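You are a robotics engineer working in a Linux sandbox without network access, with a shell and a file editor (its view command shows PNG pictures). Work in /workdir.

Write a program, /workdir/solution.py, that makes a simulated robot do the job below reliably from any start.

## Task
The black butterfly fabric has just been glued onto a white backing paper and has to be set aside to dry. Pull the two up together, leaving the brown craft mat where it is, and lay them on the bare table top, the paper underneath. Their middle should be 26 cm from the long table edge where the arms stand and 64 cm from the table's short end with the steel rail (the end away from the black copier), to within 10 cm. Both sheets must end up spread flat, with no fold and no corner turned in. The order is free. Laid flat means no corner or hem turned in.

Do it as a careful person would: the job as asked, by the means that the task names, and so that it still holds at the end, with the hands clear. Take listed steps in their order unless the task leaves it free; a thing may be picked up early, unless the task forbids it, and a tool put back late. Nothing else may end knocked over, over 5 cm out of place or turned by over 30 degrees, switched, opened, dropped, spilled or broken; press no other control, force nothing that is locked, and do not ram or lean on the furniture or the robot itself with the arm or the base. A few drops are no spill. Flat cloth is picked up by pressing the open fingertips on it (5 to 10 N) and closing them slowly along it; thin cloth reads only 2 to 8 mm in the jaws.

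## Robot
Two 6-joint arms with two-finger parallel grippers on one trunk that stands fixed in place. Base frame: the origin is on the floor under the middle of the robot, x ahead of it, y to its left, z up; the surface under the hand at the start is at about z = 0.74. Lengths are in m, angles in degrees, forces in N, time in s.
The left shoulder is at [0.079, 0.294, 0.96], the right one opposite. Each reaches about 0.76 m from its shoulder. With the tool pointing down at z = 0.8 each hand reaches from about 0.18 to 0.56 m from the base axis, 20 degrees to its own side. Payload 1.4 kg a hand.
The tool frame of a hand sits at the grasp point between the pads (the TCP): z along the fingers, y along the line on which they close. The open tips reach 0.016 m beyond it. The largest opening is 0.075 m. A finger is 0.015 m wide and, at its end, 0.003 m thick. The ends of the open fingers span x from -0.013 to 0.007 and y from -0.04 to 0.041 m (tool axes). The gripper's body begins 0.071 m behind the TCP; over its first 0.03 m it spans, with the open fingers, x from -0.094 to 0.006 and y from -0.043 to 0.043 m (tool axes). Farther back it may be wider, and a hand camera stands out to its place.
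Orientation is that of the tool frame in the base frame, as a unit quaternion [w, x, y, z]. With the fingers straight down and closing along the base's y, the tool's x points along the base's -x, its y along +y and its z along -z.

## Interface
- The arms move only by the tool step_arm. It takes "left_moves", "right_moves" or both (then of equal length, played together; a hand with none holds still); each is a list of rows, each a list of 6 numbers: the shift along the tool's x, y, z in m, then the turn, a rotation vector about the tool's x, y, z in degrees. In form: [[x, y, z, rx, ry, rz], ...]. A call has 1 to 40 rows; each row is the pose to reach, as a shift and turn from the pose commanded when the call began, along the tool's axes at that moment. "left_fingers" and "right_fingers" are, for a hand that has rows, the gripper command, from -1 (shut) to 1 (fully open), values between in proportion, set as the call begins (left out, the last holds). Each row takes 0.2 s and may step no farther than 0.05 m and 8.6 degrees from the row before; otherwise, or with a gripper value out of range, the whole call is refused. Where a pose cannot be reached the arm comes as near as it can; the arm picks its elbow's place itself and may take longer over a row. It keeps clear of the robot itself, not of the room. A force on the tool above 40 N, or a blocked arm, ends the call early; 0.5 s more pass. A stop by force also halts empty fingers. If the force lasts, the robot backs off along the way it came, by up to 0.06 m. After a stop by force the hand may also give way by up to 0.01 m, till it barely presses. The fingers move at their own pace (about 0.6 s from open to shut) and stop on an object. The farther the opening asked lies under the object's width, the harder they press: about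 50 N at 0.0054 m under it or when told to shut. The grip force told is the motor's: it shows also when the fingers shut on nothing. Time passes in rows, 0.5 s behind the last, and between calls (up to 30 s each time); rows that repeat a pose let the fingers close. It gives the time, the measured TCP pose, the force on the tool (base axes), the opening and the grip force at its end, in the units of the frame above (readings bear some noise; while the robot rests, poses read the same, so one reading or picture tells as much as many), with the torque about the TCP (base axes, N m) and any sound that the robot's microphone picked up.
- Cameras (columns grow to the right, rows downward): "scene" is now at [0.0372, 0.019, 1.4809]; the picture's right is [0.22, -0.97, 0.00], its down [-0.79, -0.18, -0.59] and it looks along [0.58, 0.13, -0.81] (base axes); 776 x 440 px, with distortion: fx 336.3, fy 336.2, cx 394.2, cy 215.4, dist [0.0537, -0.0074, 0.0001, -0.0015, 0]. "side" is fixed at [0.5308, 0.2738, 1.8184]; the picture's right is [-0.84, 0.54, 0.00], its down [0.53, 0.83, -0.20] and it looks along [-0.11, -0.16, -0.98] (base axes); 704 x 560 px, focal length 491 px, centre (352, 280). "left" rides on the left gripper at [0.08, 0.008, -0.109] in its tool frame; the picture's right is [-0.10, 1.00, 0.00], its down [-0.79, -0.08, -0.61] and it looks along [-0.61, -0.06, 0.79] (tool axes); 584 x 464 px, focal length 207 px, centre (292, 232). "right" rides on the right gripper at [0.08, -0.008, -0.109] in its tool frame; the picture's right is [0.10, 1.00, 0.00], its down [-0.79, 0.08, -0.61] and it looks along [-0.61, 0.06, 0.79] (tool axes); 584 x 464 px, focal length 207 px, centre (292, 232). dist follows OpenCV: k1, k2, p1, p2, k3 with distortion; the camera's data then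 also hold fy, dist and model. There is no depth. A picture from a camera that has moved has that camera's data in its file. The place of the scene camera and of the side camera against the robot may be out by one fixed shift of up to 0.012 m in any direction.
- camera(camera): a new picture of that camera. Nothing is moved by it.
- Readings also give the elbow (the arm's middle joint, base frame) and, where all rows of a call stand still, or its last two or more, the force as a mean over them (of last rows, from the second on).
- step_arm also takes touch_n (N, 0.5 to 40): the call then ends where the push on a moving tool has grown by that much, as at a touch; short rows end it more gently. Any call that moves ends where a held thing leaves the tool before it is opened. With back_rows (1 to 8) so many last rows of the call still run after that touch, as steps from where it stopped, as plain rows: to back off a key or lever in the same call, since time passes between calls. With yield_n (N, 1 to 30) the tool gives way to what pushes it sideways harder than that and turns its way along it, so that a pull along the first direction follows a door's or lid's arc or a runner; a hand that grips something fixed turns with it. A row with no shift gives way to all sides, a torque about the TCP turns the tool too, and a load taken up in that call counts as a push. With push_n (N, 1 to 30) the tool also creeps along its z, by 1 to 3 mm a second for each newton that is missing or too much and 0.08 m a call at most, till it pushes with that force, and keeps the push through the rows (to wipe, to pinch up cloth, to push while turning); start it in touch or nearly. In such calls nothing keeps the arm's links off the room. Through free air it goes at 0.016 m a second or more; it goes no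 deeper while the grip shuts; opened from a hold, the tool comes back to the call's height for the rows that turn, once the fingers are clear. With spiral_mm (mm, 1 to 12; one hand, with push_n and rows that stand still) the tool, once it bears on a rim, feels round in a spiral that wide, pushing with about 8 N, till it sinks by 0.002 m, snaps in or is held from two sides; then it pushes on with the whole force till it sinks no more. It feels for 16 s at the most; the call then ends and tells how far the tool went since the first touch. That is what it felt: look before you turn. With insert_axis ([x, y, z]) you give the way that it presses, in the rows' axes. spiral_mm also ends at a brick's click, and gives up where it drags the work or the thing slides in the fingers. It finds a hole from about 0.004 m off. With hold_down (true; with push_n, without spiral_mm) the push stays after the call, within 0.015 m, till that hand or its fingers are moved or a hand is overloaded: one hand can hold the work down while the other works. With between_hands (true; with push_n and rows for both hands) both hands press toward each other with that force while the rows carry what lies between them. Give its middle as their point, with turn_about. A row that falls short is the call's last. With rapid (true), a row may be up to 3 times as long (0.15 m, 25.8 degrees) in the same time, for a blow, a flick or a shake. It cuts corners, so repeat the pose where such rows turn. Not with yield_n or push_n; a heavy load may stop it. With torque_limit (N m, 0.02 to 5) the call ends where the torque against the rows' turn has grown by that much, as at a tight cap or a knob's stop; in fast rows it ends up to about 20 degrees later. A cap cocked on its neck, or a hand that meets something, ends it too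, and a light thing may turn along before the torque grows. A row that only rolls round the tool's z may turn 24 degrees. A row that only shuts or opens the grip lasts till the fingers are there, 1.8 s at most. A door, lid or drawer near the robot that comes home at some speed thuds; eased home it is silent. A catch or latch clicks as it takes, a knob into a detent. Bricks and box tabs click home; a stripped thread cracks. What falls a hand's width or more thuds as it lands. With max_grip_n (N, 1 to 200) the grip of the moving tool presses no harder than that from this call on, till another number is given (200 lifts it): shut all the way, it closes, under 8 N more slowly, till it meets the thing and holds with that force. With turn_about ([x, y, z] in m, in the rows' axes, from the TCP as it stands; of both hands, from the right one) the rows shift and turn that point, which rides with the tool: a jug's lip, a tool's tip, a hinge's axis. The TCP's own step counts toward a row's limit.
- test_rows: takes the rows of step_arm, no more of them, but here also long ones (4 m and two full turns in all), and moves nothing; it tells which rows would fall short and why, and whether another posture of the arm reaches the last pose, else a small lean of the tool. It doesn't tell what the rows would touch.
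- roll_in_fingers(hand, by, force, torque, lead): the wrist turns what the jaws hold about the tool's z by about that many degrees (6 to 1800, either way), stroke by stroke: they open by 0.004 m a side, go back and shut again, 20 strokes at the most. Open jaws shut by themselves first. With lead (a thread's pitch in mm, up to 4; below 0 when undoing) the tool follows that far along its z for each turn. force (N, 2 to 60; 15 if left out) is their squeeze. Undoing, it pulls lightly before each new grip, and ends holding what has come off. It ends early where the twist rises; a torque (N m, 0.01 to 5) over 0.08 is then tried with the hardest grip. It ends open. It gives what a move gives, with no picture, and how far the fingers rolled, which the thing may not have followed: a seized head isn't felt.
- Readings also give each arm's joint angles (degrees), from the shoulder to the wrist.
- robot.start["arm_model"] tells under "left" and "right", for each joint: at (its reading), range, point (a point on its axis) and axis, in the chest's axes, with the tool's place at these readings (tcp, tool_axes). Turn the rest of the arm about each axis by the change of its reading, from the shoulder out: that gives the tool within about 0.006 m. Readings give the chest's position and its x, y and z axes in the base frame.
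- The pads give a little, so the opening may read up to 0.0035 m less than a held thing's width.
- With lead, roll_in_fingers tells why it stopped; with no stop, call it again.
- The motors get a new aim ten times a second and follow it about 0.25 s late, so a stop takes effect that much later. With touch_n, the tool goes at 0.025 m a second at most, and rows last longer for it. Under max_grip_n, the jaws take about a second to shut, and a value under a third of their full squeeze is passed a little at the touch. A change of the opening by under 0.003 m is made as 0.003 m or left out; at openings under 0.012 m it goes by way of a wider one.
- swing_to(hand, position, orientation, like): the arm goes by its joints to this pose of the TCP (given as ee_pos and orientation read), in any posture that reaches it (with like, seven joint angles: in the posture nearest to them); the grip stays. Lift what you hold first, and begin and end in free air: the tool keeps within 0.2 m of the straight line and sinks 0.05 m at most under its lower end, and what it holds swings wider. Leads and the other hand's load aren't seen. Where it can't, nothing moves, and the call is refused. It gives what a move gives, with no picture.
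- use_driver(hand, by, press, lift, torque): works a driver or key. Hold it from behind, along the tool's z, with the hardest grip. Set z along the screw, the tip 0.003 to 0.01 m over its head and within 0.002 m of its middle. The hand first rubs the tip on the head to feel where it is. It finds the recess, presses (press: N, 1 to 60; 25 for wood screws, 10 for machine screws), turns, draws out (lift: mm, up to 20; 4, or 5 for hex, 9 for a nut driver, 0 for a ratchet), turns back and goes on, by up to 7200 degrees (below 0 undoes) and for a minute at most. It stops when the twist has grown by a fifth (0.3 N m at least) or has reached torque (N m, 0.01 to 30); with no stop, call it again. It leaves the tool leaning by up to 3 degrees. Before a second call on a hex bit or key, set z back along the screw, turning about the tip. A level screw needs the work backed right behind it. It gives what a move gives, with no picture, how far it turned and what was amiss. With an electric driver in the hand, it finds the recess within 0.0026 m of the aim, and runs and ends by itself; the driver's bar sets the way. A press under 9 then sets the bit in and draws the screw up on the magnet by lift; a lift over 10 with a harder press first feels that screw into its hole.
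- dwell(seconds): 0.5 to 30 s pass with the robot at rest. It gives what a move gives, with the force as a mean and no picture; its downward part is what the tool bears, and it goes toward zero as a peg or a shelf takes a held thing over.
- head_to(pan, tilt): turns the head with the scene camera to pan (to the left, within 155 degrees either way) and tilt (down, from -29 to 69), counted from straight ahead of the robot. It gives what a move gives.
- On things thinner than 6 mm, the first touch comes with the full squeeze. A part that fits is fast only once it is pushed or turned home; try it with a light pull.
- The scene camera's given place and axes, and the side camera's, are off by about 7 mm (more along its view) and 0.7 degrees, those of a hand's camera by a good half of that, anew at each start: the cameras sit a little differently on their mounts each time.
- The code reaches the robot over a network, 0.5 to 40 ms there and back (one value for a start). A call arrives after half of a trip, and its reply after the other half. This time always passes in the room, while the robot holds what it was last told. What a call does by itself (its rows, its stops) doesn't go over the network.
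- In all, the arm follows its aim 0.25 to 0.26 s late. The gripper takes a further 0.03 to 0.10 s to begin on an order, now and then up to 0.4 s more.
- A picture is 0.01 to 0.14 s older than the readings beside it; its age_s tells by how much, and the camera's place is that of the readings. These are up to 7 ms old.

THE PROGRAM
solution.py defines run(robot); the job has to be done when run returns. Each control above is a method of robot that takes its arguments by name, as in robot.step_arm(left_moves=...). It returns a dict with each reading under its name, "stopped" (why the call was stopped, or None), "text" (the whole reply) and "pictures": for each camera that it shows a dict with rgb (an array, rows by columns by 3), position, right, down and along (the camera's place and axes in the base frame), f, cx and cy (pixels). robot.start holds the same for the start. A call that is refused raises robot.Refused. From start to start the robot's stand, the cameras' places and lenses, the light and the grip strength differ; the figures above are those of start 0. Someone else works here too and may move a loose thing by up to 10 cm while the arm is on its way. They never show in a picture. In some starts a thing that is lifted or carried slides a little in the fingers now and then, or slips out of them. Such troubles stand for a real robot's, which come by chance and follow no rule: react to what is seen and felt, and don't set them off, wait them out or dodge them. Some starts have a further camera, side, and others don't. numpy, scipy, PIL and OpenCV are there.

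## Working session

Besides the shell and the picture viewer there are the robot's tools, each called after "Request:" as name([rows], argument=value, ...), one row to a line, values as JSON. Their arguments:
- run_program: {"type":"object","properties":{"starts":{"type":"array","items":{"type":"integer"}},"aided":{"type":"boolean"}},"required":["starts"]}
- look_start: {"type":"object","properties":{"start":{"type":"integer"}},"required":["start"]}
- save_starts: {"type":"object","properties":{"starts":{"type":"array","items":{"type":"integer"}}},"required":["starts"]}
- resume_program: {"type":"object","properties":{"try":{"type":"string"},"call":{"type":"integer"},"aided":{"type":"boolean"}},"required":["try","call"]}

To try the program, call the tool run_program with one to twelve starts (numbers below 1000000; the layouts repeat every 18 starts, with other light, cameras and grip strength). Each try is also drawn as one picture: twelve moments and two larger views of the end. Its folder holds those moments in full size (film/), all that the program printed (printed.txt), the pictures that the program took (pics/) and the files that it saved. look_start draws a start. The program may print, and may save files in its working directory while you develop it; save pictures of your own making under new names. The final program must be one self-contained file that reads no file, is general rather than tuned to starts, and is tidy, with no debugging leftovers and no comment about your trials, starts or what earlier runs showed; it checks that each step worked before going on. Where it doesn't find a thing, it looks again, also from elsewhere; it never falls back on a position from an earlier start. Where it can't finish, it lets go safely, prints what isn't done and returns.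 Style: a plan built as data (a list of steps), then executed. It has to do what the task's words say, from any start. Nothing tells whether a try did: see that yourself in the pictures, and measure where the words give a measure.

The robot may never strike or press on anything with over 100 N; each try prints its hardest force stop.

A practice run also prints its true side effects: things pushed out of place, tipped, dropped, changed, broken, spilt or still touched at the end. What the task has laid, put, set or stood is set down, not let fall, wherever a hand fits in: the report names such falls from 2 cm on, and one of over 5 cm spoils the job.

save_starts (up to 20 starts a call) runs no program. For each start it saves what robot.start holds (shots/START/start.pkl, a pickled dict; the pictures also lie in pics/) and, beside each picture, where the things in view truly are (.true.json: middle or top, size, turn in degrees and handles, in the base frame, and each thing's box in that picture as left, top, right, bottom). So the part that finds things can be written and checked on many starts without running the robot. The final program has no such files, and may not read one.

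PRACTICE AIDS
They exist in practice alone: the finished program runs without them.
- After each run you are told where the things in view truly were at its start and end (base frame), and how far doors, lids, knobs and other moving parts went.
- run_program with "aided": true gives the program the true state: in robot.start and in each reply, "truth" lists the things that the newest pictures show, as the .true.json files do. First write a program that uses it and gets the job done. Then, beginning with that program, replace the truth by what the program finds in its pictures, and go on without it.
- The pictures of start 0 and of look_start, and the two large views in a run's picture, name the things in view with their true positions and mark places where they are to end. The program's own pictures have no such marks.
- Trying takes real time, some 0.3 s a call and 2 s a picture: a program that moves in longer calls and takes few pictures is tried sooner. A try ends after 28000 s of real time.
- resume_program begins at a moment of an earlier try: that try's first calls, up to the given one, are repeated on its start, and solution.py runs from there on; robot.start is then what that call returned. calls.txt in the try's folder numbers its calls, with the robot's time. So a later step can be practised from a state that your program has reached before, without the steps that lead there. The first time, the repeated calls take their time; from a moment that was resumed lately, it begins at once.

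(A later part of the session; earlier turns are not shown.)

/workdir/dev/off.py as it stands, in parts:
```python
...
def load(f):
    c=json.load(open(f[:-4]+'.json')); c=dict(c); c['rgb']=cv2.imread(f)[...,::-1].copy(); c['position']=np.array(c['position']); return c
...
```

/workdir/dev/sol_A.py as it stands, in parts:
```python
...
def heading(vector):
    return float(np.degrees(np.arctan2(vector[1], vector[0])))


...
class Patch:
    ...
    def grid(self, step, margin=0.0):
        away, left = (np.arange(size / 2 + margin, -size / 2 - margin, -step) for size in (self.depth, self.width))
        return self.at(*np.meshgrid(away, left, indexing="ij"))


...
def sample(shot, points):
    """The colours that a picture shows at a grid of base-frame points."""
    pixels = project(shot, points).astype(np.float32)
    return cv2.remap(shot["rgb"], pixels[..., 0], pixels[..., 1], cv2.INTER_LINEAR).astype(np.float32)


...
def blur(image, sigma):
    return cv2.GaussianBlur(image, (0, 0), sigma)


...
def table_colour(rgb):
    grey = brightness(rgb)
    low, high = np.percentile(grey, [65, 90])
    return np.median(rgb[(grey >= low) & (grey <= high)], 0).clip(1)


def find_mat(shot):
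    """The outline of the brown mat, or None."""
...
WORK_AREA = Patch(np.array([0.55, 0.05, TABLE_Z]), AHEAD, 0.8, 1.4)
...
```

Request:
run_program(starts=[3,4,5,6,8,9,13], aided=true)

```text
start 3: the program ran to its end; ended at 101 s after 84 calls; force stops 0; side effects: none; picture: runs/020_start3/film.png
truly, at the start (base frame, m): backing paper middle [0.41, -0.216, 0.74], its own corners [[0.567, -0.042, 0.74], [0.253, -0.042, 0.74], [0.253, -0.39, 0.74], [0.567, -0.39, 0.74]], 100% lying open; craft table gluing end top [0.51, 0.26, 0.74], turned -180.0 degrees; butterfly fabric middle [0.41, -0.213, 0.741], its own corners [[0.567, -0.042, 0.741], [0.253, -0.042, 0.741], [0.253, -0.384, 0.741], [0.567, -0.384, 0.741]], 100% lying open; craft mat middle [0.438, -0.205, 0.74], its own corners [[0.623, 0.048, 0.74], [0.245, 0.042, 0.74], [0.253, -0.458, 0.74], [0.631, -0.452, 0.74]], 100% lying open
truly, at the end (base frame, m): backing paper middle [0.526, 0.266, 0.74], its own corners [[0.673, 0.448, 0.74], [0.36, 0.431, 0.74], [0.379, 0.083, 0.74], [0.693, 0.101, 0.74]], 100% lying open; craft table gluing end top [0.51, 0.26, 0.74], turned -180.0 degrees; butterfly fabric middle [0.526, 0.269, 0.741], its own corners [[0.673, 0.448, 0.741], [0.36, 0.43, 0.741], [0.379, 0.089, 0.741], [0.693, 0.107, 0.741]], 100% lying open; long acrylic block middle [0.31, -0.649, 0.746], turned -166.0 degrees; plastic spoon middle [0.412, -0.59, 0.746], turned 23.0 degrees; lace daisy middle [0.382, -0.65, 0.75], turned to 0.0 degrees (shut -100.0, open 100.0); lace daisy middle [0.396, -0.634, 0.75], turned to 0.0 degrees (shut -100.0, open 100.0); lace daisy middle [0.372, -0.668, 0.75], turned to 0.0 degrees (shut -100.0, open 100.0); lace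 daisy middle [0.366, -0.688, 0.75], turned to -0.0 degrees (shut -100.0, open 100.0); lace daisy middle [0.363, -0.708, 0.75], turned to -0.0 degrees (shut -100.0, open 100.0); square acrylic block middle [0.448, -0.586, 0.744], turned -153.0 degrees; lace daisy middle [0.362, -0.729, 0.75], turned to -0.0 degrees (shut -100.0, open 100.0); dabbing sponge middle [0.316, -0.771, 0.749]; lace daisy middle [0.363, -0.749, 0.75], turned to -0.0 degrees (shut -100.0, open 100.0); craft stick middle [0.454, -0.684, 0.741], turned 118.0 degrees; measuring spoon middle [0.535, -0.567, 0.747], turned -39.0 degrees
truly, parts that move: lace daisy turns from -100 (shut) to 100 (open) degrees: -0 at the start, -0 to -0 on the way, -0 at the end; lace daisy turns from -100 (shut) to 100 (open) degrees: -0 at the start, -0 to -0 on the way, -0 at the end; lace daisy turns from -100 (shut) to 100 (open) degrees: -0 at the start, -0 to -0 on the way, -0 at the end; lace daisy turns from -100 (shut) to 100 (open) degrees: 0 at the start, 0 to 0 on the way, 0 at the end; lace daisy turns from -100 (shut) to 100 (open) degrees: 0 at the start, 0 to 0 on the way, 0 at the end; lace daisy turns from -100 (shut) to 100 (open) degrees: 0 at the start, 0 to 0 on the way, 0 at the end; lace daisy turns from -100 (shut) to 100 (open) degrees: 0 at the start, 0 to 0 on the way, 0 at the end; lace daisy turns from -100 (shut) to 100 (open) degrees: -0 at the start, -0 to -0 on the way, -0 at the end
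Could not grip them: the fingers shut on nothing.
Done, 2 cm from the spot.

start 4: the program ran to its end; ended at 110 s after 87 calls; force stops 0; side effects: none; picture: runs/020_start4/film.png
truly, at the start (base frame, m): backing paper middle [0.46, -0.266, 0.74], its own corners [[0.617, -0.092, 0.74], [0.303, -0.092, 0.74], [0.303, -0.44, 0.74], [0.617, -0.44, 0.74]], 100% lying open; craft table gluing end top [0.56, 0.21, 0.74], turned 180.0 degrees; butterfly fabric middle [0.46, -0.263, 0.741], its own corners [[0.617, -0.092, 0.741], [0.303, -0.092, 0.741], [0.303, -0.434, 0.741], [0.617, -0.434, 0.741]], 100% lying open; craft mat middle [0.488, -0.255, 0.74], its own corners [[0.673, -0.002, 0.74], [0.295, -0.008, 0.74], [0.303, -0.508, 0.74], [0.681, -0.502, 0.74]], 100% lying open
truly, at the end (base frame, m): backing paper middle [0.534, 0.056, 0.749], its own corners [[0.687, 0.003, 0.742], [0.374, 0.019, 0.741], [0.375, -0.054, 0.74], [0.689, -0.061, 0.74]], 59% lying open; craft table gluing end top [0.56, 0.21, 0.74], turned 180.0 degrees; butterfly fabric middle [0.534, 0.058, 0.749], its own corners [[0.687, 0.003, 0.741], [0.374, 0.019, 0.741], [0.376, -0.048, 0.741], [0.689, -0.055, 0.741]], 57% lying open; long acrylic block middle [0.36, -0.699, 0.746], turned -166.0 degrees; plastic spoon middle [0.462, -0.641, 0.746], turned 23.0 degrees; lace daisy middle [0.432, -0.7, 0.75], turned to 0.0 degrees (shut -100.0, open 100.0); lace daisy middle [0.445, -0.684, 0.75], turned to 0.0 degrees (shut -100.0, open 100.0); lace daisy middle [0.422, -0.718, 0.75], turned to 0.0 degrees (shut -100.0, open 100.0); lace daisy middle [0.416, -0.738, 0.75], turned to -0.0 degrees (shut -100.0, open 100.0); square acrylic block middle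 [0.498, -0.636, 0.744], turned -153.0 degrees; lace daisy middle [0.413, -0.758, 0.75], turned to -0.0 degrees (shut -100.0, open 100.0); lace daisy middle [0.412, -0.779, 0.75], turned to -0.0 degrees (shut -100.0, open 100.0); dabbing sponge middle [0.366, -0.821, 0.749]; lace daisy middle [0.413, -0.8, 0.75], turned to -0.0 degrees (shut -100.0, open 100.0)
truly, parts that move: lace daisy turns from -100 (shut) to 100 (open) degrees: 0 at the start, 0 to 0 on the way, 0 at the end; lace daisy turns from -100 (shut) to 100 (open) degrees: 0 at the start, 0 to 0 on the way, 0 at the end; lace daisy turns from -100 (shut) to 100 (open) degrees: 0 at the start, 0 to 0 on the way, 0 at the end; lace daisy turns from -100 (shut) to 100 (open) degrees: -0 at the start, -0 to -0 on the way, -0 at the end; lace daisy turns from -100 (shut) to 100 (open) degrees: -0 at the start, -0 to -0 on the way, -0 at the end; lace daisy turns from -100 (shut) to 100 (open) degrees: -0 at the start, -0 to -0 on the way, -0 at the end; lace daisy turns from -100 (shut) to 100 (open) degrees: 0 at the start, 0 to 0 on the way, 0 at the end; lace daisy turns from -100 (shut) to 100 (open) degrees: 0 at the start, 0 to 0 on the way, 0 at the end
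Could not pull them up: the sheets slipped out.
Not done: the sheets are not at their place; a corner does not seem to lie flat.

start 5: the program ran to its end; ended at 138 s after 139 calls; force stops 0; side effects: backing paper on the floor; brocade on the floor; picture: runs/020_start5/film.png
truly, at the start (base frame, m): backing paper middle [0.46, -0.216, 0.74], its own corners [[0.617, -0.042, 0.74], [0.303, -0.042, 0.74], [0.303, -0.39, 0.74], [0.617, -0.39, 0.74]], 100% lying open; craft table gluing end top [0.56, 0.26, 0.74], turned 180.0 degrees; butterfly fabric middle [0.46, -0.213, 0.741], its own corners [[0.617, -0.042, 0.741], [0.303, -0.042, 0.741], [0.303, -0.384, 0.741], [0.617, -0.384, 0.741]], 100% lying open; craft mat middle [0.488, -0.205, 0.74], its own corners [[0.673, 0.048, 0.74], [0.295, 0.042, 0.74], [0.303, -0.458, 0.74], [0.681, -0.452, 0.74]], 100% lying open
truly, at the end (base frame, m): backing paper middle [0.258, 0.435, 0.003], its own corners [[0.225, 0.665, 0.014], [0.03, 0.432, 0.0], [0.289, 0.203, 0.0], [0.491, 0.444, 0.0]], 100% lying open; craft table gluing end top [0.56, 0.26, 0.74], turned 180.0 degrees; butterfly fabric middle [0.256, 0.437, 0.004], its own corners [[0.225, 0.665, 0.014], [0.03, 0.432, 0.001], [0.285, 0.207, 0.001], [0.487, 0.448, 0.001]], 100% lying open; long acrylic block middle [0.36, -0.649, 0.746], turned -166.0 degrees; plastic spoon middle [0.462, -0.591, 0.746], turned 23.0 degrees; lace daisy middle [0.432, -0.65, 0.75], turned to 0.0 degrees (shut -100.0, open 100.0); lace daisy middle [0.422, -0.668, 0.75], turned to 0.0 degrees (shut -100.0, open 100.0); lace daisy middle [0.445, -0.634, 0.75], turned to 0.0 degrees (shut -100.0, open 100.0); lace daisy middle [0.416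, -0.688, 0.75], turned to -0.0 degrees (shut -100.0, open 100.0); lace daisy middle [0.413, -0.708, 0.75], turned to -0.0 degrees (shut -100.0, open 100.0); lace daisy middle [0.412, -0.729, 0.75], turned to -0.0 degrees (shut -100.0, open 100.0); dabbing sponge middle [0.366, -0.771, 0.749]; square acrylic block middle [0.498, -0.586, 0.744], turned -153.0 degrees; lace daisy middle [0.413, -0.75, 0.75], turned to -0.0 degrees (shut -100.0, open 100.0); stop button middle [0.358, -0.892, 0.907], slid to -0.0 (shut 0.0, open 0.002); copy button middle [0.397, -0.883, 0.902], slid to -0.0 (shut 0.0, open 0.002)
truly, parts that move: lace daisy turns from -100 (shut) to 100 (open) degrees: 0 at the start, 0 to 0 on the way, 0 at the end; lace daisy turns from -100 (shut) to 100 (open) degrees: 0 at the start, 0 to 0 on the way, 0 at the end; lace daisy turns from -100 (shut) to 100 (open) degrees: 0 at the start, 0 to 0 on the way, 0 at the end; lace daisy turns from -100 (shut) to 100 (open) degrees: -0 at the start, -0 to -0 on the way, -0 at the end; lace daisy turns from -100 (shut) to 100 (open) degrees: -0 at the start, -0 to -0 on the way, -0 at the end; lace daisy turns from -100 (shut) to 100 (open) degrees: -0 at the start, -0 to -0 on the way, -0 at the end; lace daisy turns from -100 (shut) to 100 (open) degrees: -0 at the start, -0 to -0 on the way, -0 at the end; lace daisy turns from -100 (shut) to 100 (open) degrees: -0 at the start, -0 to -0 on the way, -0 at the end
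Could not pull them up: the sheets slipped out.
Could not look over the table: the fabric, the mat or the table's edge is not to be seen.
Could not look over the table: the fabric, the mat or the table's edge is not to be seen.
Could not look over the table: the fabric, the mat or the table's edge is not to be seen.
Could not look over the table: the fabric, the mat or the table's edge is not to be seen.
Could not look over the table: the fabric, the mat or the table's edge is not to be seen.
Could not look over the table: the fabric, the mat or the table's edge is not to be seen.
Not done: the sheets could not be laid at their place.

start 6: the program ran to its end; ended at 28 s after 18 calls; force stops 0; side effects: none; picture: runs/020_start6/film.png
truly, at the start (base frame, m): backing paper middle [0.41, -0.216, 0.74], its own corners [[0.567, -0.042, 0.74], [0.253, -0.042, 0.74], [0.253, -0.39, 0.74], [0.567, -0.39, 0.74]], 100% lying open; craft table gluing end top [0.51, 0.26, 0.74], turned 180.0 degrees; butterfly fabric middle [0.41, -0.213, 0.741], its own corners [[0.567, -0.042, 0.741], [0.253, -0.042, 0.741], [0.253, -0.384, 0.741], [0.567, -0.384, 0.741]], 100% lying open; craft mat middle [0.438, -0.205, 0.74], its own corners [[0.623, 0.048, 0.74], [0.245, 0.042, 0.74], [0.253, -0.458, 0.74], [0.631, -0.452, 0.74]], 100% lying open
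truly, at the end (base frame, m): backing paper middle [0.526, 0.265, 0.74], its own corners [[0.685, 0.437, 0.74], [0.371, 0.44, 0.74], [0.367, 0.093, 0.74], [0.681, 0.09, 0.74]], 100% lying open; craft table gluing end top [0.51, 0.26, 0.74], turned 180.0 degrees; butterfly fabric middle [0.526, 0.268, 0.741], its own corners [[0.685, 0.437, 0.741], [0.371, 0.44, 0.741], [0.368, 0.098, 0.741], [0.682, 0.095, 0.741]], 100% lying open; long acrylic block middle [0.31, -0.649, 0.746], turned -166.0 degrees; plastic spoon middle [0.412, -0.591, 0.746], turned 23.0 degrees; lace daisy middle [0.382, -0.65, 0.75], turned to 0.0 degrees (shut -100.0, open 100.0); lace daisy middle [0.395, -0.634, 0.75], turned to 0.0 degrees (shut -100.0, open 100.0); lace daisy middle [0.372, -0.668, 0.75], turned to 0.0 degrees (shut -100.0, open 100.0); lace daisy middle [0.366, -0.688, 0.75], turned to -0.0 degrees (shut -100.0, open 100.0); lace daisy middle [0.363, -0.708, 0.75], turned to -0.0 degrees (shut -100.0, open 100.0); square acrylic block middle [0.448, -0.586, 0.744], turned -153.0 degrees; lace daisy middle [0.362, -0.729, 0.75], turned to -0.0 degrees (shut -100.0, open 100.0); dabbing sponge middle [0.316, -0.771, 0.749]; lace daisy middle [0.363, -0.75, 0.75], turned to -0.0 degrees (shut -100.0, open 100.0); craft stick middle [0.454, -0.684, 0.741], turned 118.0 degrees; stop button middle [0.308, -0.892, 0.907], slid to -0.0 (shut 0.0, open 0.002)
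truly, parts that move: reset button slides from 0 (shut) to 2 (open) mm: -0 at the start, -0 to -0 on the way, -0 at the end; lace daisy turns from -100 (shut) to 100 (open) degrees: -0 at the start, -0 to -0 on the way, -0 at the end; feed button slides from 0 (shut) to 2 (open) mm: -0 at the start, -0 to -0 on the way, -0 at the end; lace daisy turns from -100 (shut) to 100 (open) degrees: 0 at the start, 0 to 0 on the way, 0 at the end; lace daisy turns from -100 (shut) to 100 (open) degrees: 0 at the start, 0 to 0 on the way, 0 at the end; lace daisy turns from -100 (shut) to 100 (open) degrees: 0 at the start, 0 to 0 on the way, 0 at the end; lace daisy turns from -100 (shut) to 100 (open) degrees: -0 at the start, -0 to -0 on the way, -0 at the end; lace daisy turns from -100 (shut) to 100 (open) degrees: -0 at the start, -0 to -0 on the way, -0 at the end
Not done: the sheets were only slid, not pulled up.

start 8: the program ran to its end; ended at 77 s after 60 calls; force stops 0; side effects: none; picture: runs/020_start8/film.png
truly, at the start (base frame, m): backing paper middle [0.46, -0.216, 0.74], its own corners [[0.617, -0.042, 0.74], [0.303, -0.042, 0.74], [0.303, -0.39, 0.74], [0.617, -0.39, 0.74]], 100% lying open; craft table gluing end top [0.56, 0.26, 0.74], turned 180.0 degrees; butterfly fabric middle [0.46, -0.213, 0.741], its own corners [[0.617, -0.042, 0.741], [0.303, -0.042, 0.741], [0.303, -0.384, 0.741], [0.617, -0.384, 0.741]], 100% lying open; craft mat middle [0.488, -0.205, 0.74], its own corners [[0.673, 0.048, 0.74], [0.295, 0.042, 0.74], [0.303, -0.458, 0.74], [0.681, -0.452, 0.74]], 100% lying open
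truly, at the end (base frame, m): backing paper middle [0.563, 0.262, 0.741], its own corners [[0.723, 0.432, 0.74], [0.41, 0.439, 0.74], [0.402, 0.092, 0.74], [0.716, 0.085, 0.74]], 100% lying open; craft table gluing end top [0.56, 0.26, 0.74], turned 180.0 degrees; butterfly fabric middle [0.563, 0.265, 0.741], its own corners [[0.723, 0.432, 0.741], [0.41, 0.439, 0.741], [0.402, 0.097, 0.741], [0.716, 0.09, 0.741]], 100% lying open; long acrylic block middle [0.36, -0.649, 0.746], turned -166.0 degrees; plastic spoon middle [0.462, -0.591, 0.746], turned 23.0 degrees; lace daisy middle [0.432, -0.65, 0.75], turned to 0.0 degrees (shut -100.0, open 100.0); lace daisy middle [0.445, -0.634, 0.75], turned to 0.0 degrees (shut -100.0, open 100.0); lace daisy middle [0.422, -0.668, 0.75], turned to 0.0 degrees (shut -100.0, open 100.0); lace daisy middle [0.416, -0.688, 0.75], turned to -0.0 degrees (shut -100.0, open 100.0); lace daisy middle [0.413, -0.708, 0.75], turned to -0.0 degrees (shut -100.0, open 100.0); square acrylic block middle [0.498, -0.586, 0.744], turned -153.0 degrees; lace daisy middle [0.412, -0.729, 0.75], turned to -0.0 degrees (shut -100.0, open 100.0); dabbing sponge middle [0.366, -0.771, 0.749]; lace daisy middle [0.413, -0.75, 0.75], turned to -0.0 degrees (shut -100.0, open 100.0); craft stick middle [0.504, -0.684, 0.741], turned 118.0 degrees; lace daisy middle [0.435, -0.783, 0.75], turned to -0.0 degrees (shut -100.0, open 100.0)
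truly, parts that move: lace daisy turns from -100 (shut) to 100 (open) degrees: -0 at the start, -0 to -0 on the way, -0 at the end; lace daisy turns from -100 (shut) to 100 (open) degrees: 0 at the start, 0 to 0 on the way, 0 at the end; lace daisy turns from -100 (shut) to 100 (open) degrees: 0 at the start, 0 to 0 on the way, 0 at the end; lace daisy turns from -100 (shut) to 100 (open) degrees: 0 at the start, 0 to 0 on the way, 0 at the end; lace daisy turns from -100 (shut) to 100 (open) degrees: -0 at the start, -0 to -0 on the way, -0 at the end; lace daisy turns from -100 (shut) to 100 (open) degrees: -0 at the start, -0 to -0 on the way, -0 at the end; lace daisy turns from -100 (shut) to 100 (open) degrees: -0 at the start, -0 to -0 on the way, -0 at the end; lace daisy turns from -100 (shut) to 100 (open) degrees: -0 at the start, -0 to -0 on the way, -0 at the end
Done, 1 cm from the spot.

start 9: the program ran to its end; ended at 91 s after 75 calls; force stops 0; side effects: none; picture: runs/020_start9/film.png
truly, at the start (base frame, m): backing paper middle [0.41, -0.216, 0.74], its own corners [[0.567, -0.042, 0.74], [0.253, -0.042, 0.74], [0.253, -0.39, 0.74], [0.567, -0.39, 0.74]], 100% lying open; craft table gluing end top [0.51, 0.26, 0.74], turned 180.0 degrees; butterfly fabric middle [0.41, -0.213, 0.741], its own corners [[0.567, -0.042, 0.741], [0.253, -0.042, 0.741], [0.253, -0.384, 0.741], [0.567, -0.384, 0.741]], 100% lying open; craft mat middle [0.438, -0.205, 0.74], its own corners [[0.623, 0.048, 0.74], [0.245, 0.042, 0.74], [0.253, -0.458, 0.74], [0.631, -0.452, 0.74]], 100% lying open
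truly, at the end (base frame, m): backing paper middle [0.537, 0.257, 0.74], its own corners [[0.68, 0.443, 0.74], [0.367, 0.418, 0.74], [0.394, 0.071, 0.741], [0.707, 0.096, 0.74]], 100% lying open; craft table gluing end top [0.51, 0.26, 0.74], turned 180.0 degrees; butterfly fabric middle [0.537, 0.26, 0.741], its own corners [[0.68, 0.443, 0.741], [0.367, 0.418, 0.741], [0.394, 0.077, 0.741], [0.707, 0.102, 0.741]], 100% lying open; long acrylic block middle [0.31, -0.649, 0.746], turned -166.0 degrees; plastic spoon middle [0.412, -0.591, 0.746], turned 23.0 degrees; lace daisy middle [0.382, -0.65, 0.75], turned to 0.0 degrees (shut -100.0, open 100.0); lace daisy middle [0.395, -0.634, 0.75], turned to 0.0 degrees (shut -100.0, open 100.0); lace daisy middle [0.372, -0.668, 0.75], turned to 0.0 degrees (shut -100.0, open 100.0); lace daisy middle [0.366, -0.688, 0.75], turned to -0.0 degrees (shut -100.0, open 100.0); lace daisy middle [0.363, -0.708, 0.75], turned to -0.0 degrees (shut -100.0, open 100.0); square acrylic block middle [0.448, -0.586, 0.744], turned -153.0 degrees; lace daisy middle [0.362, -0.729, 0.75], turned to -0.0 degrees (shut -100.0, open 100.0); dabbing sponge middle [0.316, -0.771, 0.749]; lace daisy middle [0.363, -0.75, 0.75], turned to -0.0 degrees (shut -100.0, open 100.0); craft stick middle [0.454, -0.684, 0.741], turned 118.0 degrees; reset button middle [0.378, -0.862, 0.89], slid to -0.0 (shut 0.0, open 0.002)
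truly, parts that move: lace daisy turns from -100 (shut) to 100 (open) degrees: 0 at the start, 0 to 0 on the way, 0 at the end; lace daisy turns from -100 (shut) to 100 (open) degrees: -0 at the start, -0 to -0 on the way, -0 at the end; lace daisy turns from -100 (shut) to 100 (open) degrees: 0 at the start, 0 to 0 on the way, 0 at the end; lace daisy turns from -100 (shut) to 100 (open) degrees: 0 at the start, 0 to 0 on the way, 0 at the end; lace daisy turns from -100 (shut) to 100 (open) degrees: 0 at the start, 0 to 0 on the way, 0 at the end; lace daisy turns from -100 (shut) to 100 (open) degrees: -0 at the start, -0 to -0 on the way, -0 at the end; copy button slides from 0 (shut) to 2 (open) mm: -0 at the start, -0 to -0 on the way, -0 at the end; lace daisy turns from -100 (shut) to 100 (open) degrees: -0 at the start, -0 to -0 on the way, -0 at the end
Could not arch the edge: injected.
Not done: the mat is not where it was.

start 13: the program ran to its end; ended at 84 s after 66 calls; force stops 0; side effects: none; picture: runs/020_start13/film.png
truly, at the start (base frame, m): backing paper middle [0.46, -0.266, 0.74], its own corners [[0.617, -0.092, 0.74], [0.303, -0.092, 0.74], [0.303, -0.44, 0.74], [0.617, -0.44, 0.74]], 100% lying open; craft table gluing end top [0.56, 0.21, 0.74], turned 180.0 degrees; butterfly fabric middle [0.46, -0.263, 0.741], its own corners [[0.617, -0.092, 0.741], [0.303, -0.092, 0.741], [0.303, -0.434, 0.741], [0.617, -0.434, 0.741]], 100% lying open; craft mat middle [0.488, -0.255, 0.74], its own corners [[0.673, -0.002, 0.74], [0.295, -0.008, 0.74], [0.303, -0.508, 0.74], [0.681, -0.502, 0.74]], 100% lying open
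truly, at the end (base frame, m): backing paper middle [0.54, 0.22, 0.74], its own corners [[0.689, 0.401, 0.74], [0.375, 0.387, 0.74], [0.392, 0.039, 0.74], [0.705, 0.054, 0.74]], 100% lying open; craft table gluing end top [0.56, 0.21, 0.74], turned 180.0 degrees; butterfly fabric middle [0.54, 0.223, 0.741], its own corners [[0.689, 0.401, 0.741], [0.375, 0.387, 0.741], [0.391, 0.045, 0.741], [0.705, 0.06, 0.741]], 100% lying open; long acrylic block middle [0.36, -0.699, 0.746], turned -166.0 degrees; plastic spoon middle [0.462, -0.641, 0.746], turned 23.0 degrees; lace daisy middle [0.432, -0.7, 0.75], turned to 0.0 degrees (shut -100.0, open 100.0); lace daisy middle [0.445, -0.684, 0.75], turned to 0.0 degrees (shut -100.0, open 100.0); lace daisy middle [0.422, -0.718, 0.75], turned to 0.0 degrees (shut -100.0, open 100.0); lace daisy middle [0.416, -0.738, 0.75], turned to -0.0 degrees (shut -100.0, open 100.0); square acrylic block middle [0.498, -0.636, 0.744], turned -153.0 degrees; lace daisy middle [0.413, -0.758, 0.75], turned to -0.0 degrees (shut -100.0, open 100.0); lace daisy middle [0.412, -0.779, 0.75], turned to -0.0 degrees (shut -100.0, open 100.0); dabbing sponge middle [0.366, -0.821, 0.749]; lace daisy middle [0.413, -0.8, 0.75], turned to -0.0 degrees (shut -100.0, open 100.0)
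truly, parts that move: lace daisy turns from -100 (shut) to 100 (open) degrees: 0 at the start, 0 to 0 on the way, 0 at the end; lace daisy turns from -100 (shut) to 100 (open) degrees: 0 at the start, 0 to 0 on the way, 0 at the end; lace daisy turns from -100 (shut) to 100 (open) degrees: 0 at the start, 0 to 0 on the way, 0 at the end; lace daisy turns from -100 (shut) to 100 (open) degrees: 0 at the start, 0 to 0 on the way, 0 at the end; lace daisy turns from -100 (shut) to 100 (open) degrees: -0 at the start, -0 to -0 on the way, -0 at the end; lace daisy turns from -100 (shut) to 100 (open) degrees: -0 at the start, -0 to -0 on the way, -0 at the end; lace daisy turns from -100 (shut) to 100 (open) degrees: -0 at the start, -0 to -0 on the way, -0 at the end; lace daisy turns from -100 (shut) to 100 (open) degrees: 0 at the start, 0 to 0 on the way, 0 at the end
Done, 2 cm from the spot.
```

```bash
cd /workdir; python dev/summ.py 020; grep -n "FAULT" -A22 runs/020_start5/log.txt | cut -c1-215 | head -30; grep "> survey" runs/020_start9/log.txt; ls runs/020_start5/*.png | sed -n 10,24p | xargs -n1 basename | tr '\n' ' '
```

```text
020_start3 start 3 go_to_:0 go_to_:0 raise_:1 raise_:13 <h11> ^slip_:13 w=0.0 !!grip_edge the fingers shut on nothing ^back_:1 go_to_:1 go_to_:1 raise_:1 raise_:12 <h13> slip_f:12 <h13> slip_f:12 <h13> ^slip_:14 w=0.0017 ^pull_:271[270,261]@(0.516,0.095,-1) ^lay_d:51[43,37]@(0.527,0.263,2) put_ri:1
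020_start4 start 4 go_to_:0 go_to_:0 raise_:0 raise_:12 <h13> slip_f:12 <h13> slip_f:12 <h14> ^slip_:13 w=0.0017 droppe:37[2,1] !!pull_up the sheets slipped out ^pull_:37[2,1]@(0.531,-0.023,-3) ^back_:37[2,1] put_ri:37[2,1] put_ri:37[2,1] put_ri:37[2,1] put_ri:37[2,1] put_ri:37[2,1] put_ri:37[2,1] put_ri:37[2,1]
020_start5 start 5 go_to_:0 go_to_:0 raise_:0 raise_:12 <h10> slip_f:12 <h10> slip_f:12 <h10> ^slip_:19[19,0] w=0.0016 droppe:91[76,84] !!pull_up the sheets slipped out ^pull_:277[242,277]@(0.513,0.083,-31) ^back_:-571 !!survey the fabric, the mat or the table's edge is not to be seen ^back_:-720 !!survey the fabric, the mat or the table's edge is not to be seen ^back_:-720 !!survey the fabric, the mat or the table's edge is not to be seen ^back_:-720 !!survey the fabric, the mat or the table's edge is not to be seen ^back_:-720 !!survey the fabric, the mat or the table's edge is not to be seen ^back_:-720 !!survey the fabric, the mat or the table's edge is not to be seen ^back_:-720
020_start6 start 6 put_ri:0 put_ri:0 put_ri:0
020_start8 start 8 go_to_:0 go_to_:0 raise_:1 raise_:11 <h12> slip_f:11 <h12> slip_f:11 <h12> ^slip_:16 w=0.0018 ^pull_:280[280,276]@(0.542,0.084,1) ^lay_d:55[49,43]@(0.549,0.186,1) put_ri:10 put_ri:10 put_ri:9
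020_start9 start 9 go_to_:0 go_to_:0 raise_:2 raise_:12 <h13> !!raise_hump injected ^back_:1 go_to_:1 go_to_:1 raise_:2 raise_:13 <h16> slip_f:13 <h16> slip_f:13 <h15> ^slip_:14 w=0.0018 ^pull_:280[278,223]@(0.538,0.099,-7) ^lay_d:54[44,48]@(0.539,0.255,3) put_ri:6
020_start13 start 13 presli:0 go_to_:0 go_to_:0 raise_:0 raise_:14 <h16> slip_f:14 <h16> slip_f:14 <h17> ^slip_:14 w=0.0015 ^pull_:272[270,262]@(0.538,0.046,0) ^lay_d:51[48,34]@(0.540,0.216,1) put_ri:4
58:FAULT pull_up
59-pull_up t=53.5 L p=[0.4794,0.105,0.8436] aim-p=[0.006,0.001,0.014] z=[0.27,-0.59,-0.76] F=[-0.2,1.1,-2.9] M=[-0.17,0.02,0.04] w=0.0016 toe=[0.478,0.0977,0.8277] 
60-pull_up t=55.5 L p=[0.4797,0.1044,0.8449] aim-p=[0.006,0.002,0.013] z=[0.27,-0.58,-0.76] F=[3.8,-0.3,-1.7] M=[-0.05,0.05,0.0] w=0.0146 toe=[0.4786,0.1025,0.8251] 
61-pull_up t=57.2 L p=[0.4797,0.1045,0.845] aim-p=[0.006,0.002,0.013] z=[0.27,-0.58,-0.76] F=[2.5,-0.3,-0.8] M=[-0.04,0.02,0.0] w=0.0 toe=[0.4784,0.0967,0.8295] 
62-  T x11_dropped_scene [0.495, -0.022, 0.755] [[0.656,0.118,0.816],[0.356,0.133,0.824],[0.333,-0.186,0.74],[0.647,-0.192,0.74]] top 0.831 open 0.89
63-pull_up t=60.4 L p=[0.5351,0.155,1.0171] aim-p=[0.003,0.003,-0.009] z=[0.33,-0.49,-0.81] F=[-12.9,-0.3,-4.7] M=[0.03,-0.04,0.07] w=0.0 toe=[0.5349,0.1492,1.0008] 
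64-SETBACK pull_up the sheets slipped out
65-  T x12_after-pull_up_scene [0.525, 0.115, 0.843] [[0.689,0.058,0.982],[0.43,0.214,1.017],[0.329,0.106,0.74],[0.604,-0.045,0.74]] top 1.017 open 0.43
66-back_off t=61.3 L p=[0.5348,0.1531,1.0173] aim-p=[0.0,0.002,-0.0] z=[0.33,-0.49,-0.81] F=[-3.3,0.9,-3.4] M=[-0.03,-0.06,-0.02] w=0.0 toe=[0.5346,0.1473,1.001] R p=[0.3669,-0.2635,0.9466] aim-p=[-0.001,0.003,-0.00
67-back_off t=62.5 L p=[0.5261,0.1786,1.029] aim-p=[-0.001,-0.001,0.0] z=[0.33,-0.48,-0.81] F=[5.1,-0.6,1.1] M=[0.04,-0.03,0.05] w=0.0 toe=[0.526,0.1729,1.0126] R p=[0.3675,-0.2638,0.975] aim-p=[-0.001,0.0,0.002] z=
68-back_off t=63.2 L p=[0.5261,0.1786,1.0289] aim-p=[0.0,0.0,0.0] z=[0.33,-0.48,-0.81] F=[5.7,-1.0,1.5] M=[0.05,-0.02,0.03] w=0.0 toe=[0.526,0.1729,1.0125] R p=[0.3676,-0.2637,0.9751] aim-p=[-0.0,-0.0,-0.0] z=[-0.01
69-back_off t=66.2 L p=[0.1301,0.5487,0.9998] aim-p=[-0.0,0.001,0.0] z=[0.01,-0.02,-1.0] F=[-0.3,1.4,0.9] M=[-0.07,0.0,-0.02] w=0.0 toe=[0.1236,0.5481,0.9837] R p=[0.1996,-0.4992,0.9985] aim-p=[0.0,-0.001,0.001] z=[
70-  T x13_after-back_off_scene [0.267, 0.437, 0.053] [[0.269,0.653,0.097],[0.088,0.422,0.169],[0.27,0.225,0.088],[0.467,0.469,0.082]] top 0.169 open 0.77
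71-survey t=67.1 L p=[0.1292,0.5513,0.9995] aim-p=[0.001,-0.001,0.0] z=[0.0,-0.0,-1.0] F=[-2.7,-1.6,-1.5] M=[0.0,-0.01,-0.02] w=0.0 toe=[0.1226,0.5508,0.9835] R p=[0.2005,-0.5009,1.0002] aim-p=[-0.001,0.001,-0.0] z=
72-  T x14_survey_scene [0.258, 0.435, 0.003] [[0.225,0.665,0.014],[0.03,0.432,0.0],[0.289,0.203,0.0],[0.491,0.444,0.0]] top 0.02 open 1.0
73-  T x15_survey_scene [0.258, 0.435, 0.003] [[0.225,0.665,0.014],[0.03,0.432,0.0],[0.289,0.203,0.0],[0.491,0.444,0.0]] top 0.02 open 1.0
74-  T x16_survey_scene [0.258, 0.435, 0.003] [[0.225,0.665,0.014],[0.03,0.432,0.0],[0.289,0.203,0.0],[0.491,0.444,0.0]] top 0.02 open 1.0
75-  T x17_survey_scene [0.258, 0.435, 0.003] [[0.225,0.665,0.014],[0.03,0.432,0.0],[0.289,0.203,0.0],[0.491,0.444,0.0]] top 0.02 open 1.0
76-SETBACK survey the fabric, the mat or the table's edge is not to be seen
77-back_off t=75.4 L p=[0.1289,0.5525,0.9995] aim-p=[0.0,-0.001,0.0] z=[0.0,0.0,-1.0] F=[-1.3,-2.9,-1.6] M=[-0.03,-0.04,-0.02] w=0.0 toe=[0.1223,0.5521,0.9835] R p=[0.1999,-0.5016,1.0008] aim-p=[0.001,0.001,-0.001] 
78-back_off t=76.6 L p=[0.1198,0.5778,1.0111] aim-p=[-0.001,-0.0,0.0] z=[0.0,0.01,-1.0] F=[-0.1,-5.2,-3.6] M=[0.03,-0.03,0.05] w=0.0 toe=[0.1132,0.5775,0.9951] R p=[0.1998,-0.5026,1.0303] aim-p=[0.0,0.001,0.0] z=[0.
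79-back_off t=77.3 L p=[0.1198,0.5779,1.0111] aim-p=[0.0,-0.0,0.0] z=[0.0,0.01,-1.0] F=[-1.1,-4.4,-2.3] M=[0.06,-0.02,0.0] w=0.0 toe=[0.1132,0.5776,0.9951] R p=[0.1999,-0.5023,1.0308] aim-p=[-0.0,-0.0,-0.0] z=[0.0,-
80-back_off t=78.2 L p=[0.1292,0.5523,0.9988] aim-p=[0.001,-0.002,0.001] z=[-0.0,-0.01,-1.0] F=[-0.7,-0.4,-0.5] M=[-0.01,-0.07,0.01] w=0.0 toe=[0.1224,0.5517,0.9828] R p=[0.2,-0.5014,1.0025] aim-p=[0.0,0.001,-0.002]
  > survey sheets [ 0.418 -0.211] -1.0 0.308x0.334 mat [ 0.445 -0.201] 0.0 0.375x0.492 spot [0.526 0.27  0.74 ] goal [0.525 0.258] -0.5 0.308x0.334
  > survey sheets [ 0.447 -0.041] -1.4 0.308x0.334 mat [ 0.462 -0.186] 0.0 0.375x0.492 spot [0.526 0.27  0.74 ] goal [0.525 0.261] -0.5 0.308x0.334
x08_slip_finger_under_left.png x09_slip_finger_under_left.png x10_after-slip_finger_under_left.png x11_dropped_scene.png x12_after-pull_up_scene.png x13_after-back_off_scene.png x14_survey_scene.png x15_survey_scene.png x16_survey_scene.png x17_survey_scene.png x18_after-back_off_scene.png x19_survey_scene.png x20_survey_scene.png x21_survey_scene.png x22_survey_scene.png 
```

View /workdir/runs/020_start5/film.png

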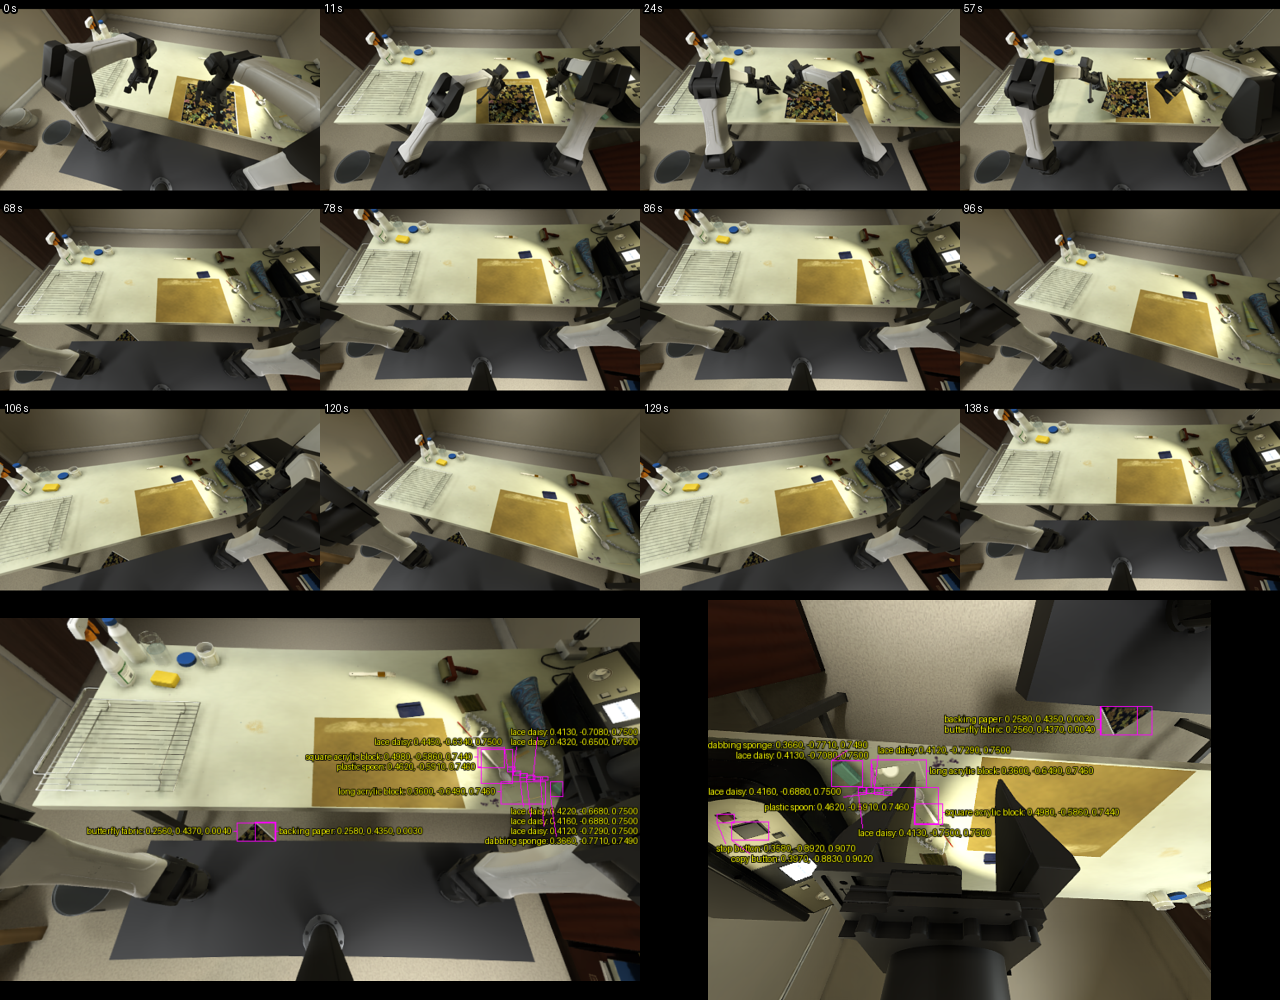

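```bash
cd /workdir; python - <<'E'
import sys,glob,numpy as np,cv2
sys.path.insert(0,'/workdir/dev'); from off import *
m=mod('/workdir/dev/sol_A.py')
f=lambda p:p and (p.middle[:2].round(3).tolist(),round(m.heading(p.away),1),round(float(p.depth),3),round(float(p.width),3))
for d in sorted(glob.glob('/workdir/runs/020_start*')+glob.glob('/workdir/runs/016_start*')):
    a=load(d+'/x00_survey_scene.png'); g=sorted(glob.glob(d+'/x*put_right_scene.png'))
    if not g: continue
    e=load(g[-1]); t=[x['centre'][:2] for x in e['truth'] if x['name']=='craft mat']
    print(d[-11:],f(m.find_mat(a)),f(m.find_mat(e)),t)
d='/workdir/runs/020_start9'; out=[]
for s in (load(d+'/x00_survey_scene.png'),load(sorted(glob.glob(d+'/x*put_right_scene.png'))[-1])):
    pts=m.WORK_AREA.grid(0.003); rgb=m.blur(m.sample(s,pts),0.7)
    r,g,b=np.moveaxis(rgb/m.table_colour(rgb),-1,0); brown=(b<0.68*r)&(g<r)&(r>0.5)
    out.append(np.hstack([rgb,np.dstack([brown*255]*3)]))
cv2.imwrite('/tmp/m.png',np.vstack(out)[...,::-1])
E
```

```text
/016_start0 ([0.43, -0.206], 0.9, 0.377, 0.498) ([0.434, -0.206], -0.6, 0.377, 0.499) []
/016_start1 ([0.508, -0.271], 1.3, 0.392, 0.517) ([0.521, -0.274], -2.7, 0.393, 0.518) []
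016_start10 ([0.502, -0.265], 1.4, 0.379, 0.499) ([0.501, -0.265], 1.5, 0.381, 0.5) []
016_start11 ([0.49, -0.207], 0.6, 0.384, 0.503) ([0.51, -0.187], -4.1, 0.383, 0.506) []
016_start15 ([0.439, -0.205], 1.8, 0.384, 0.505) ([0.441, -0.206], 1.6, 0.383, 0.505) []
/016_start2 ([0.492, -0.207], 0.7, 0.376, 0.496) ([0.494, -0.208], 0.0, 0.378, 0.495) []
/016_start5 ([0.489, -0.205], 0.8, 0.38, 0.503) ([0.493, -0.209], -0.5, 0.378, 0.504) []
/016_start7 ([0.499, -0.275], 1.7, 0.383, 0.51) ([0.503, -0.276], 1.1, 0.383, 0.509) []
020_start13 ([0.493, -0.247], 1.8, 0.377, 0.498) ([0.494, -0.248], 1.3, 0.378, 0.498) []
/020_start3 ([0.452, -0.208], 1.2, 0.389, 0.509) ([0.456, -0.208], 0.0, 0.387, 0.507) []
/020_start4 ([0.498, -0.255], 1.6, 0.376, 0.495) ([0.497, -0.255], 1.5, 0.377, 0.496) []
/020_start6 ([0.432, -0.204], 0.6, 0.382, 0.503) ([0.437, -0.204], -0.7, 0.381, 0.502) []
/020_start8 ([0.481, -0.204], 0.4, 0.375, 0.497) ([0.491, -0.2], -2.5, 0.377, 0.499) []
/020_start9 ([0.445, -0.201], 0.0, 0.375, 0.492) ([0.473, -0.161], -1.0, 0.376, 0.493) [][ WARN:0@1.288] global loadsave.cpp:1063 imwrite_ Unsupported depth image for selected encoder is fallbacked to CV_8U.
```

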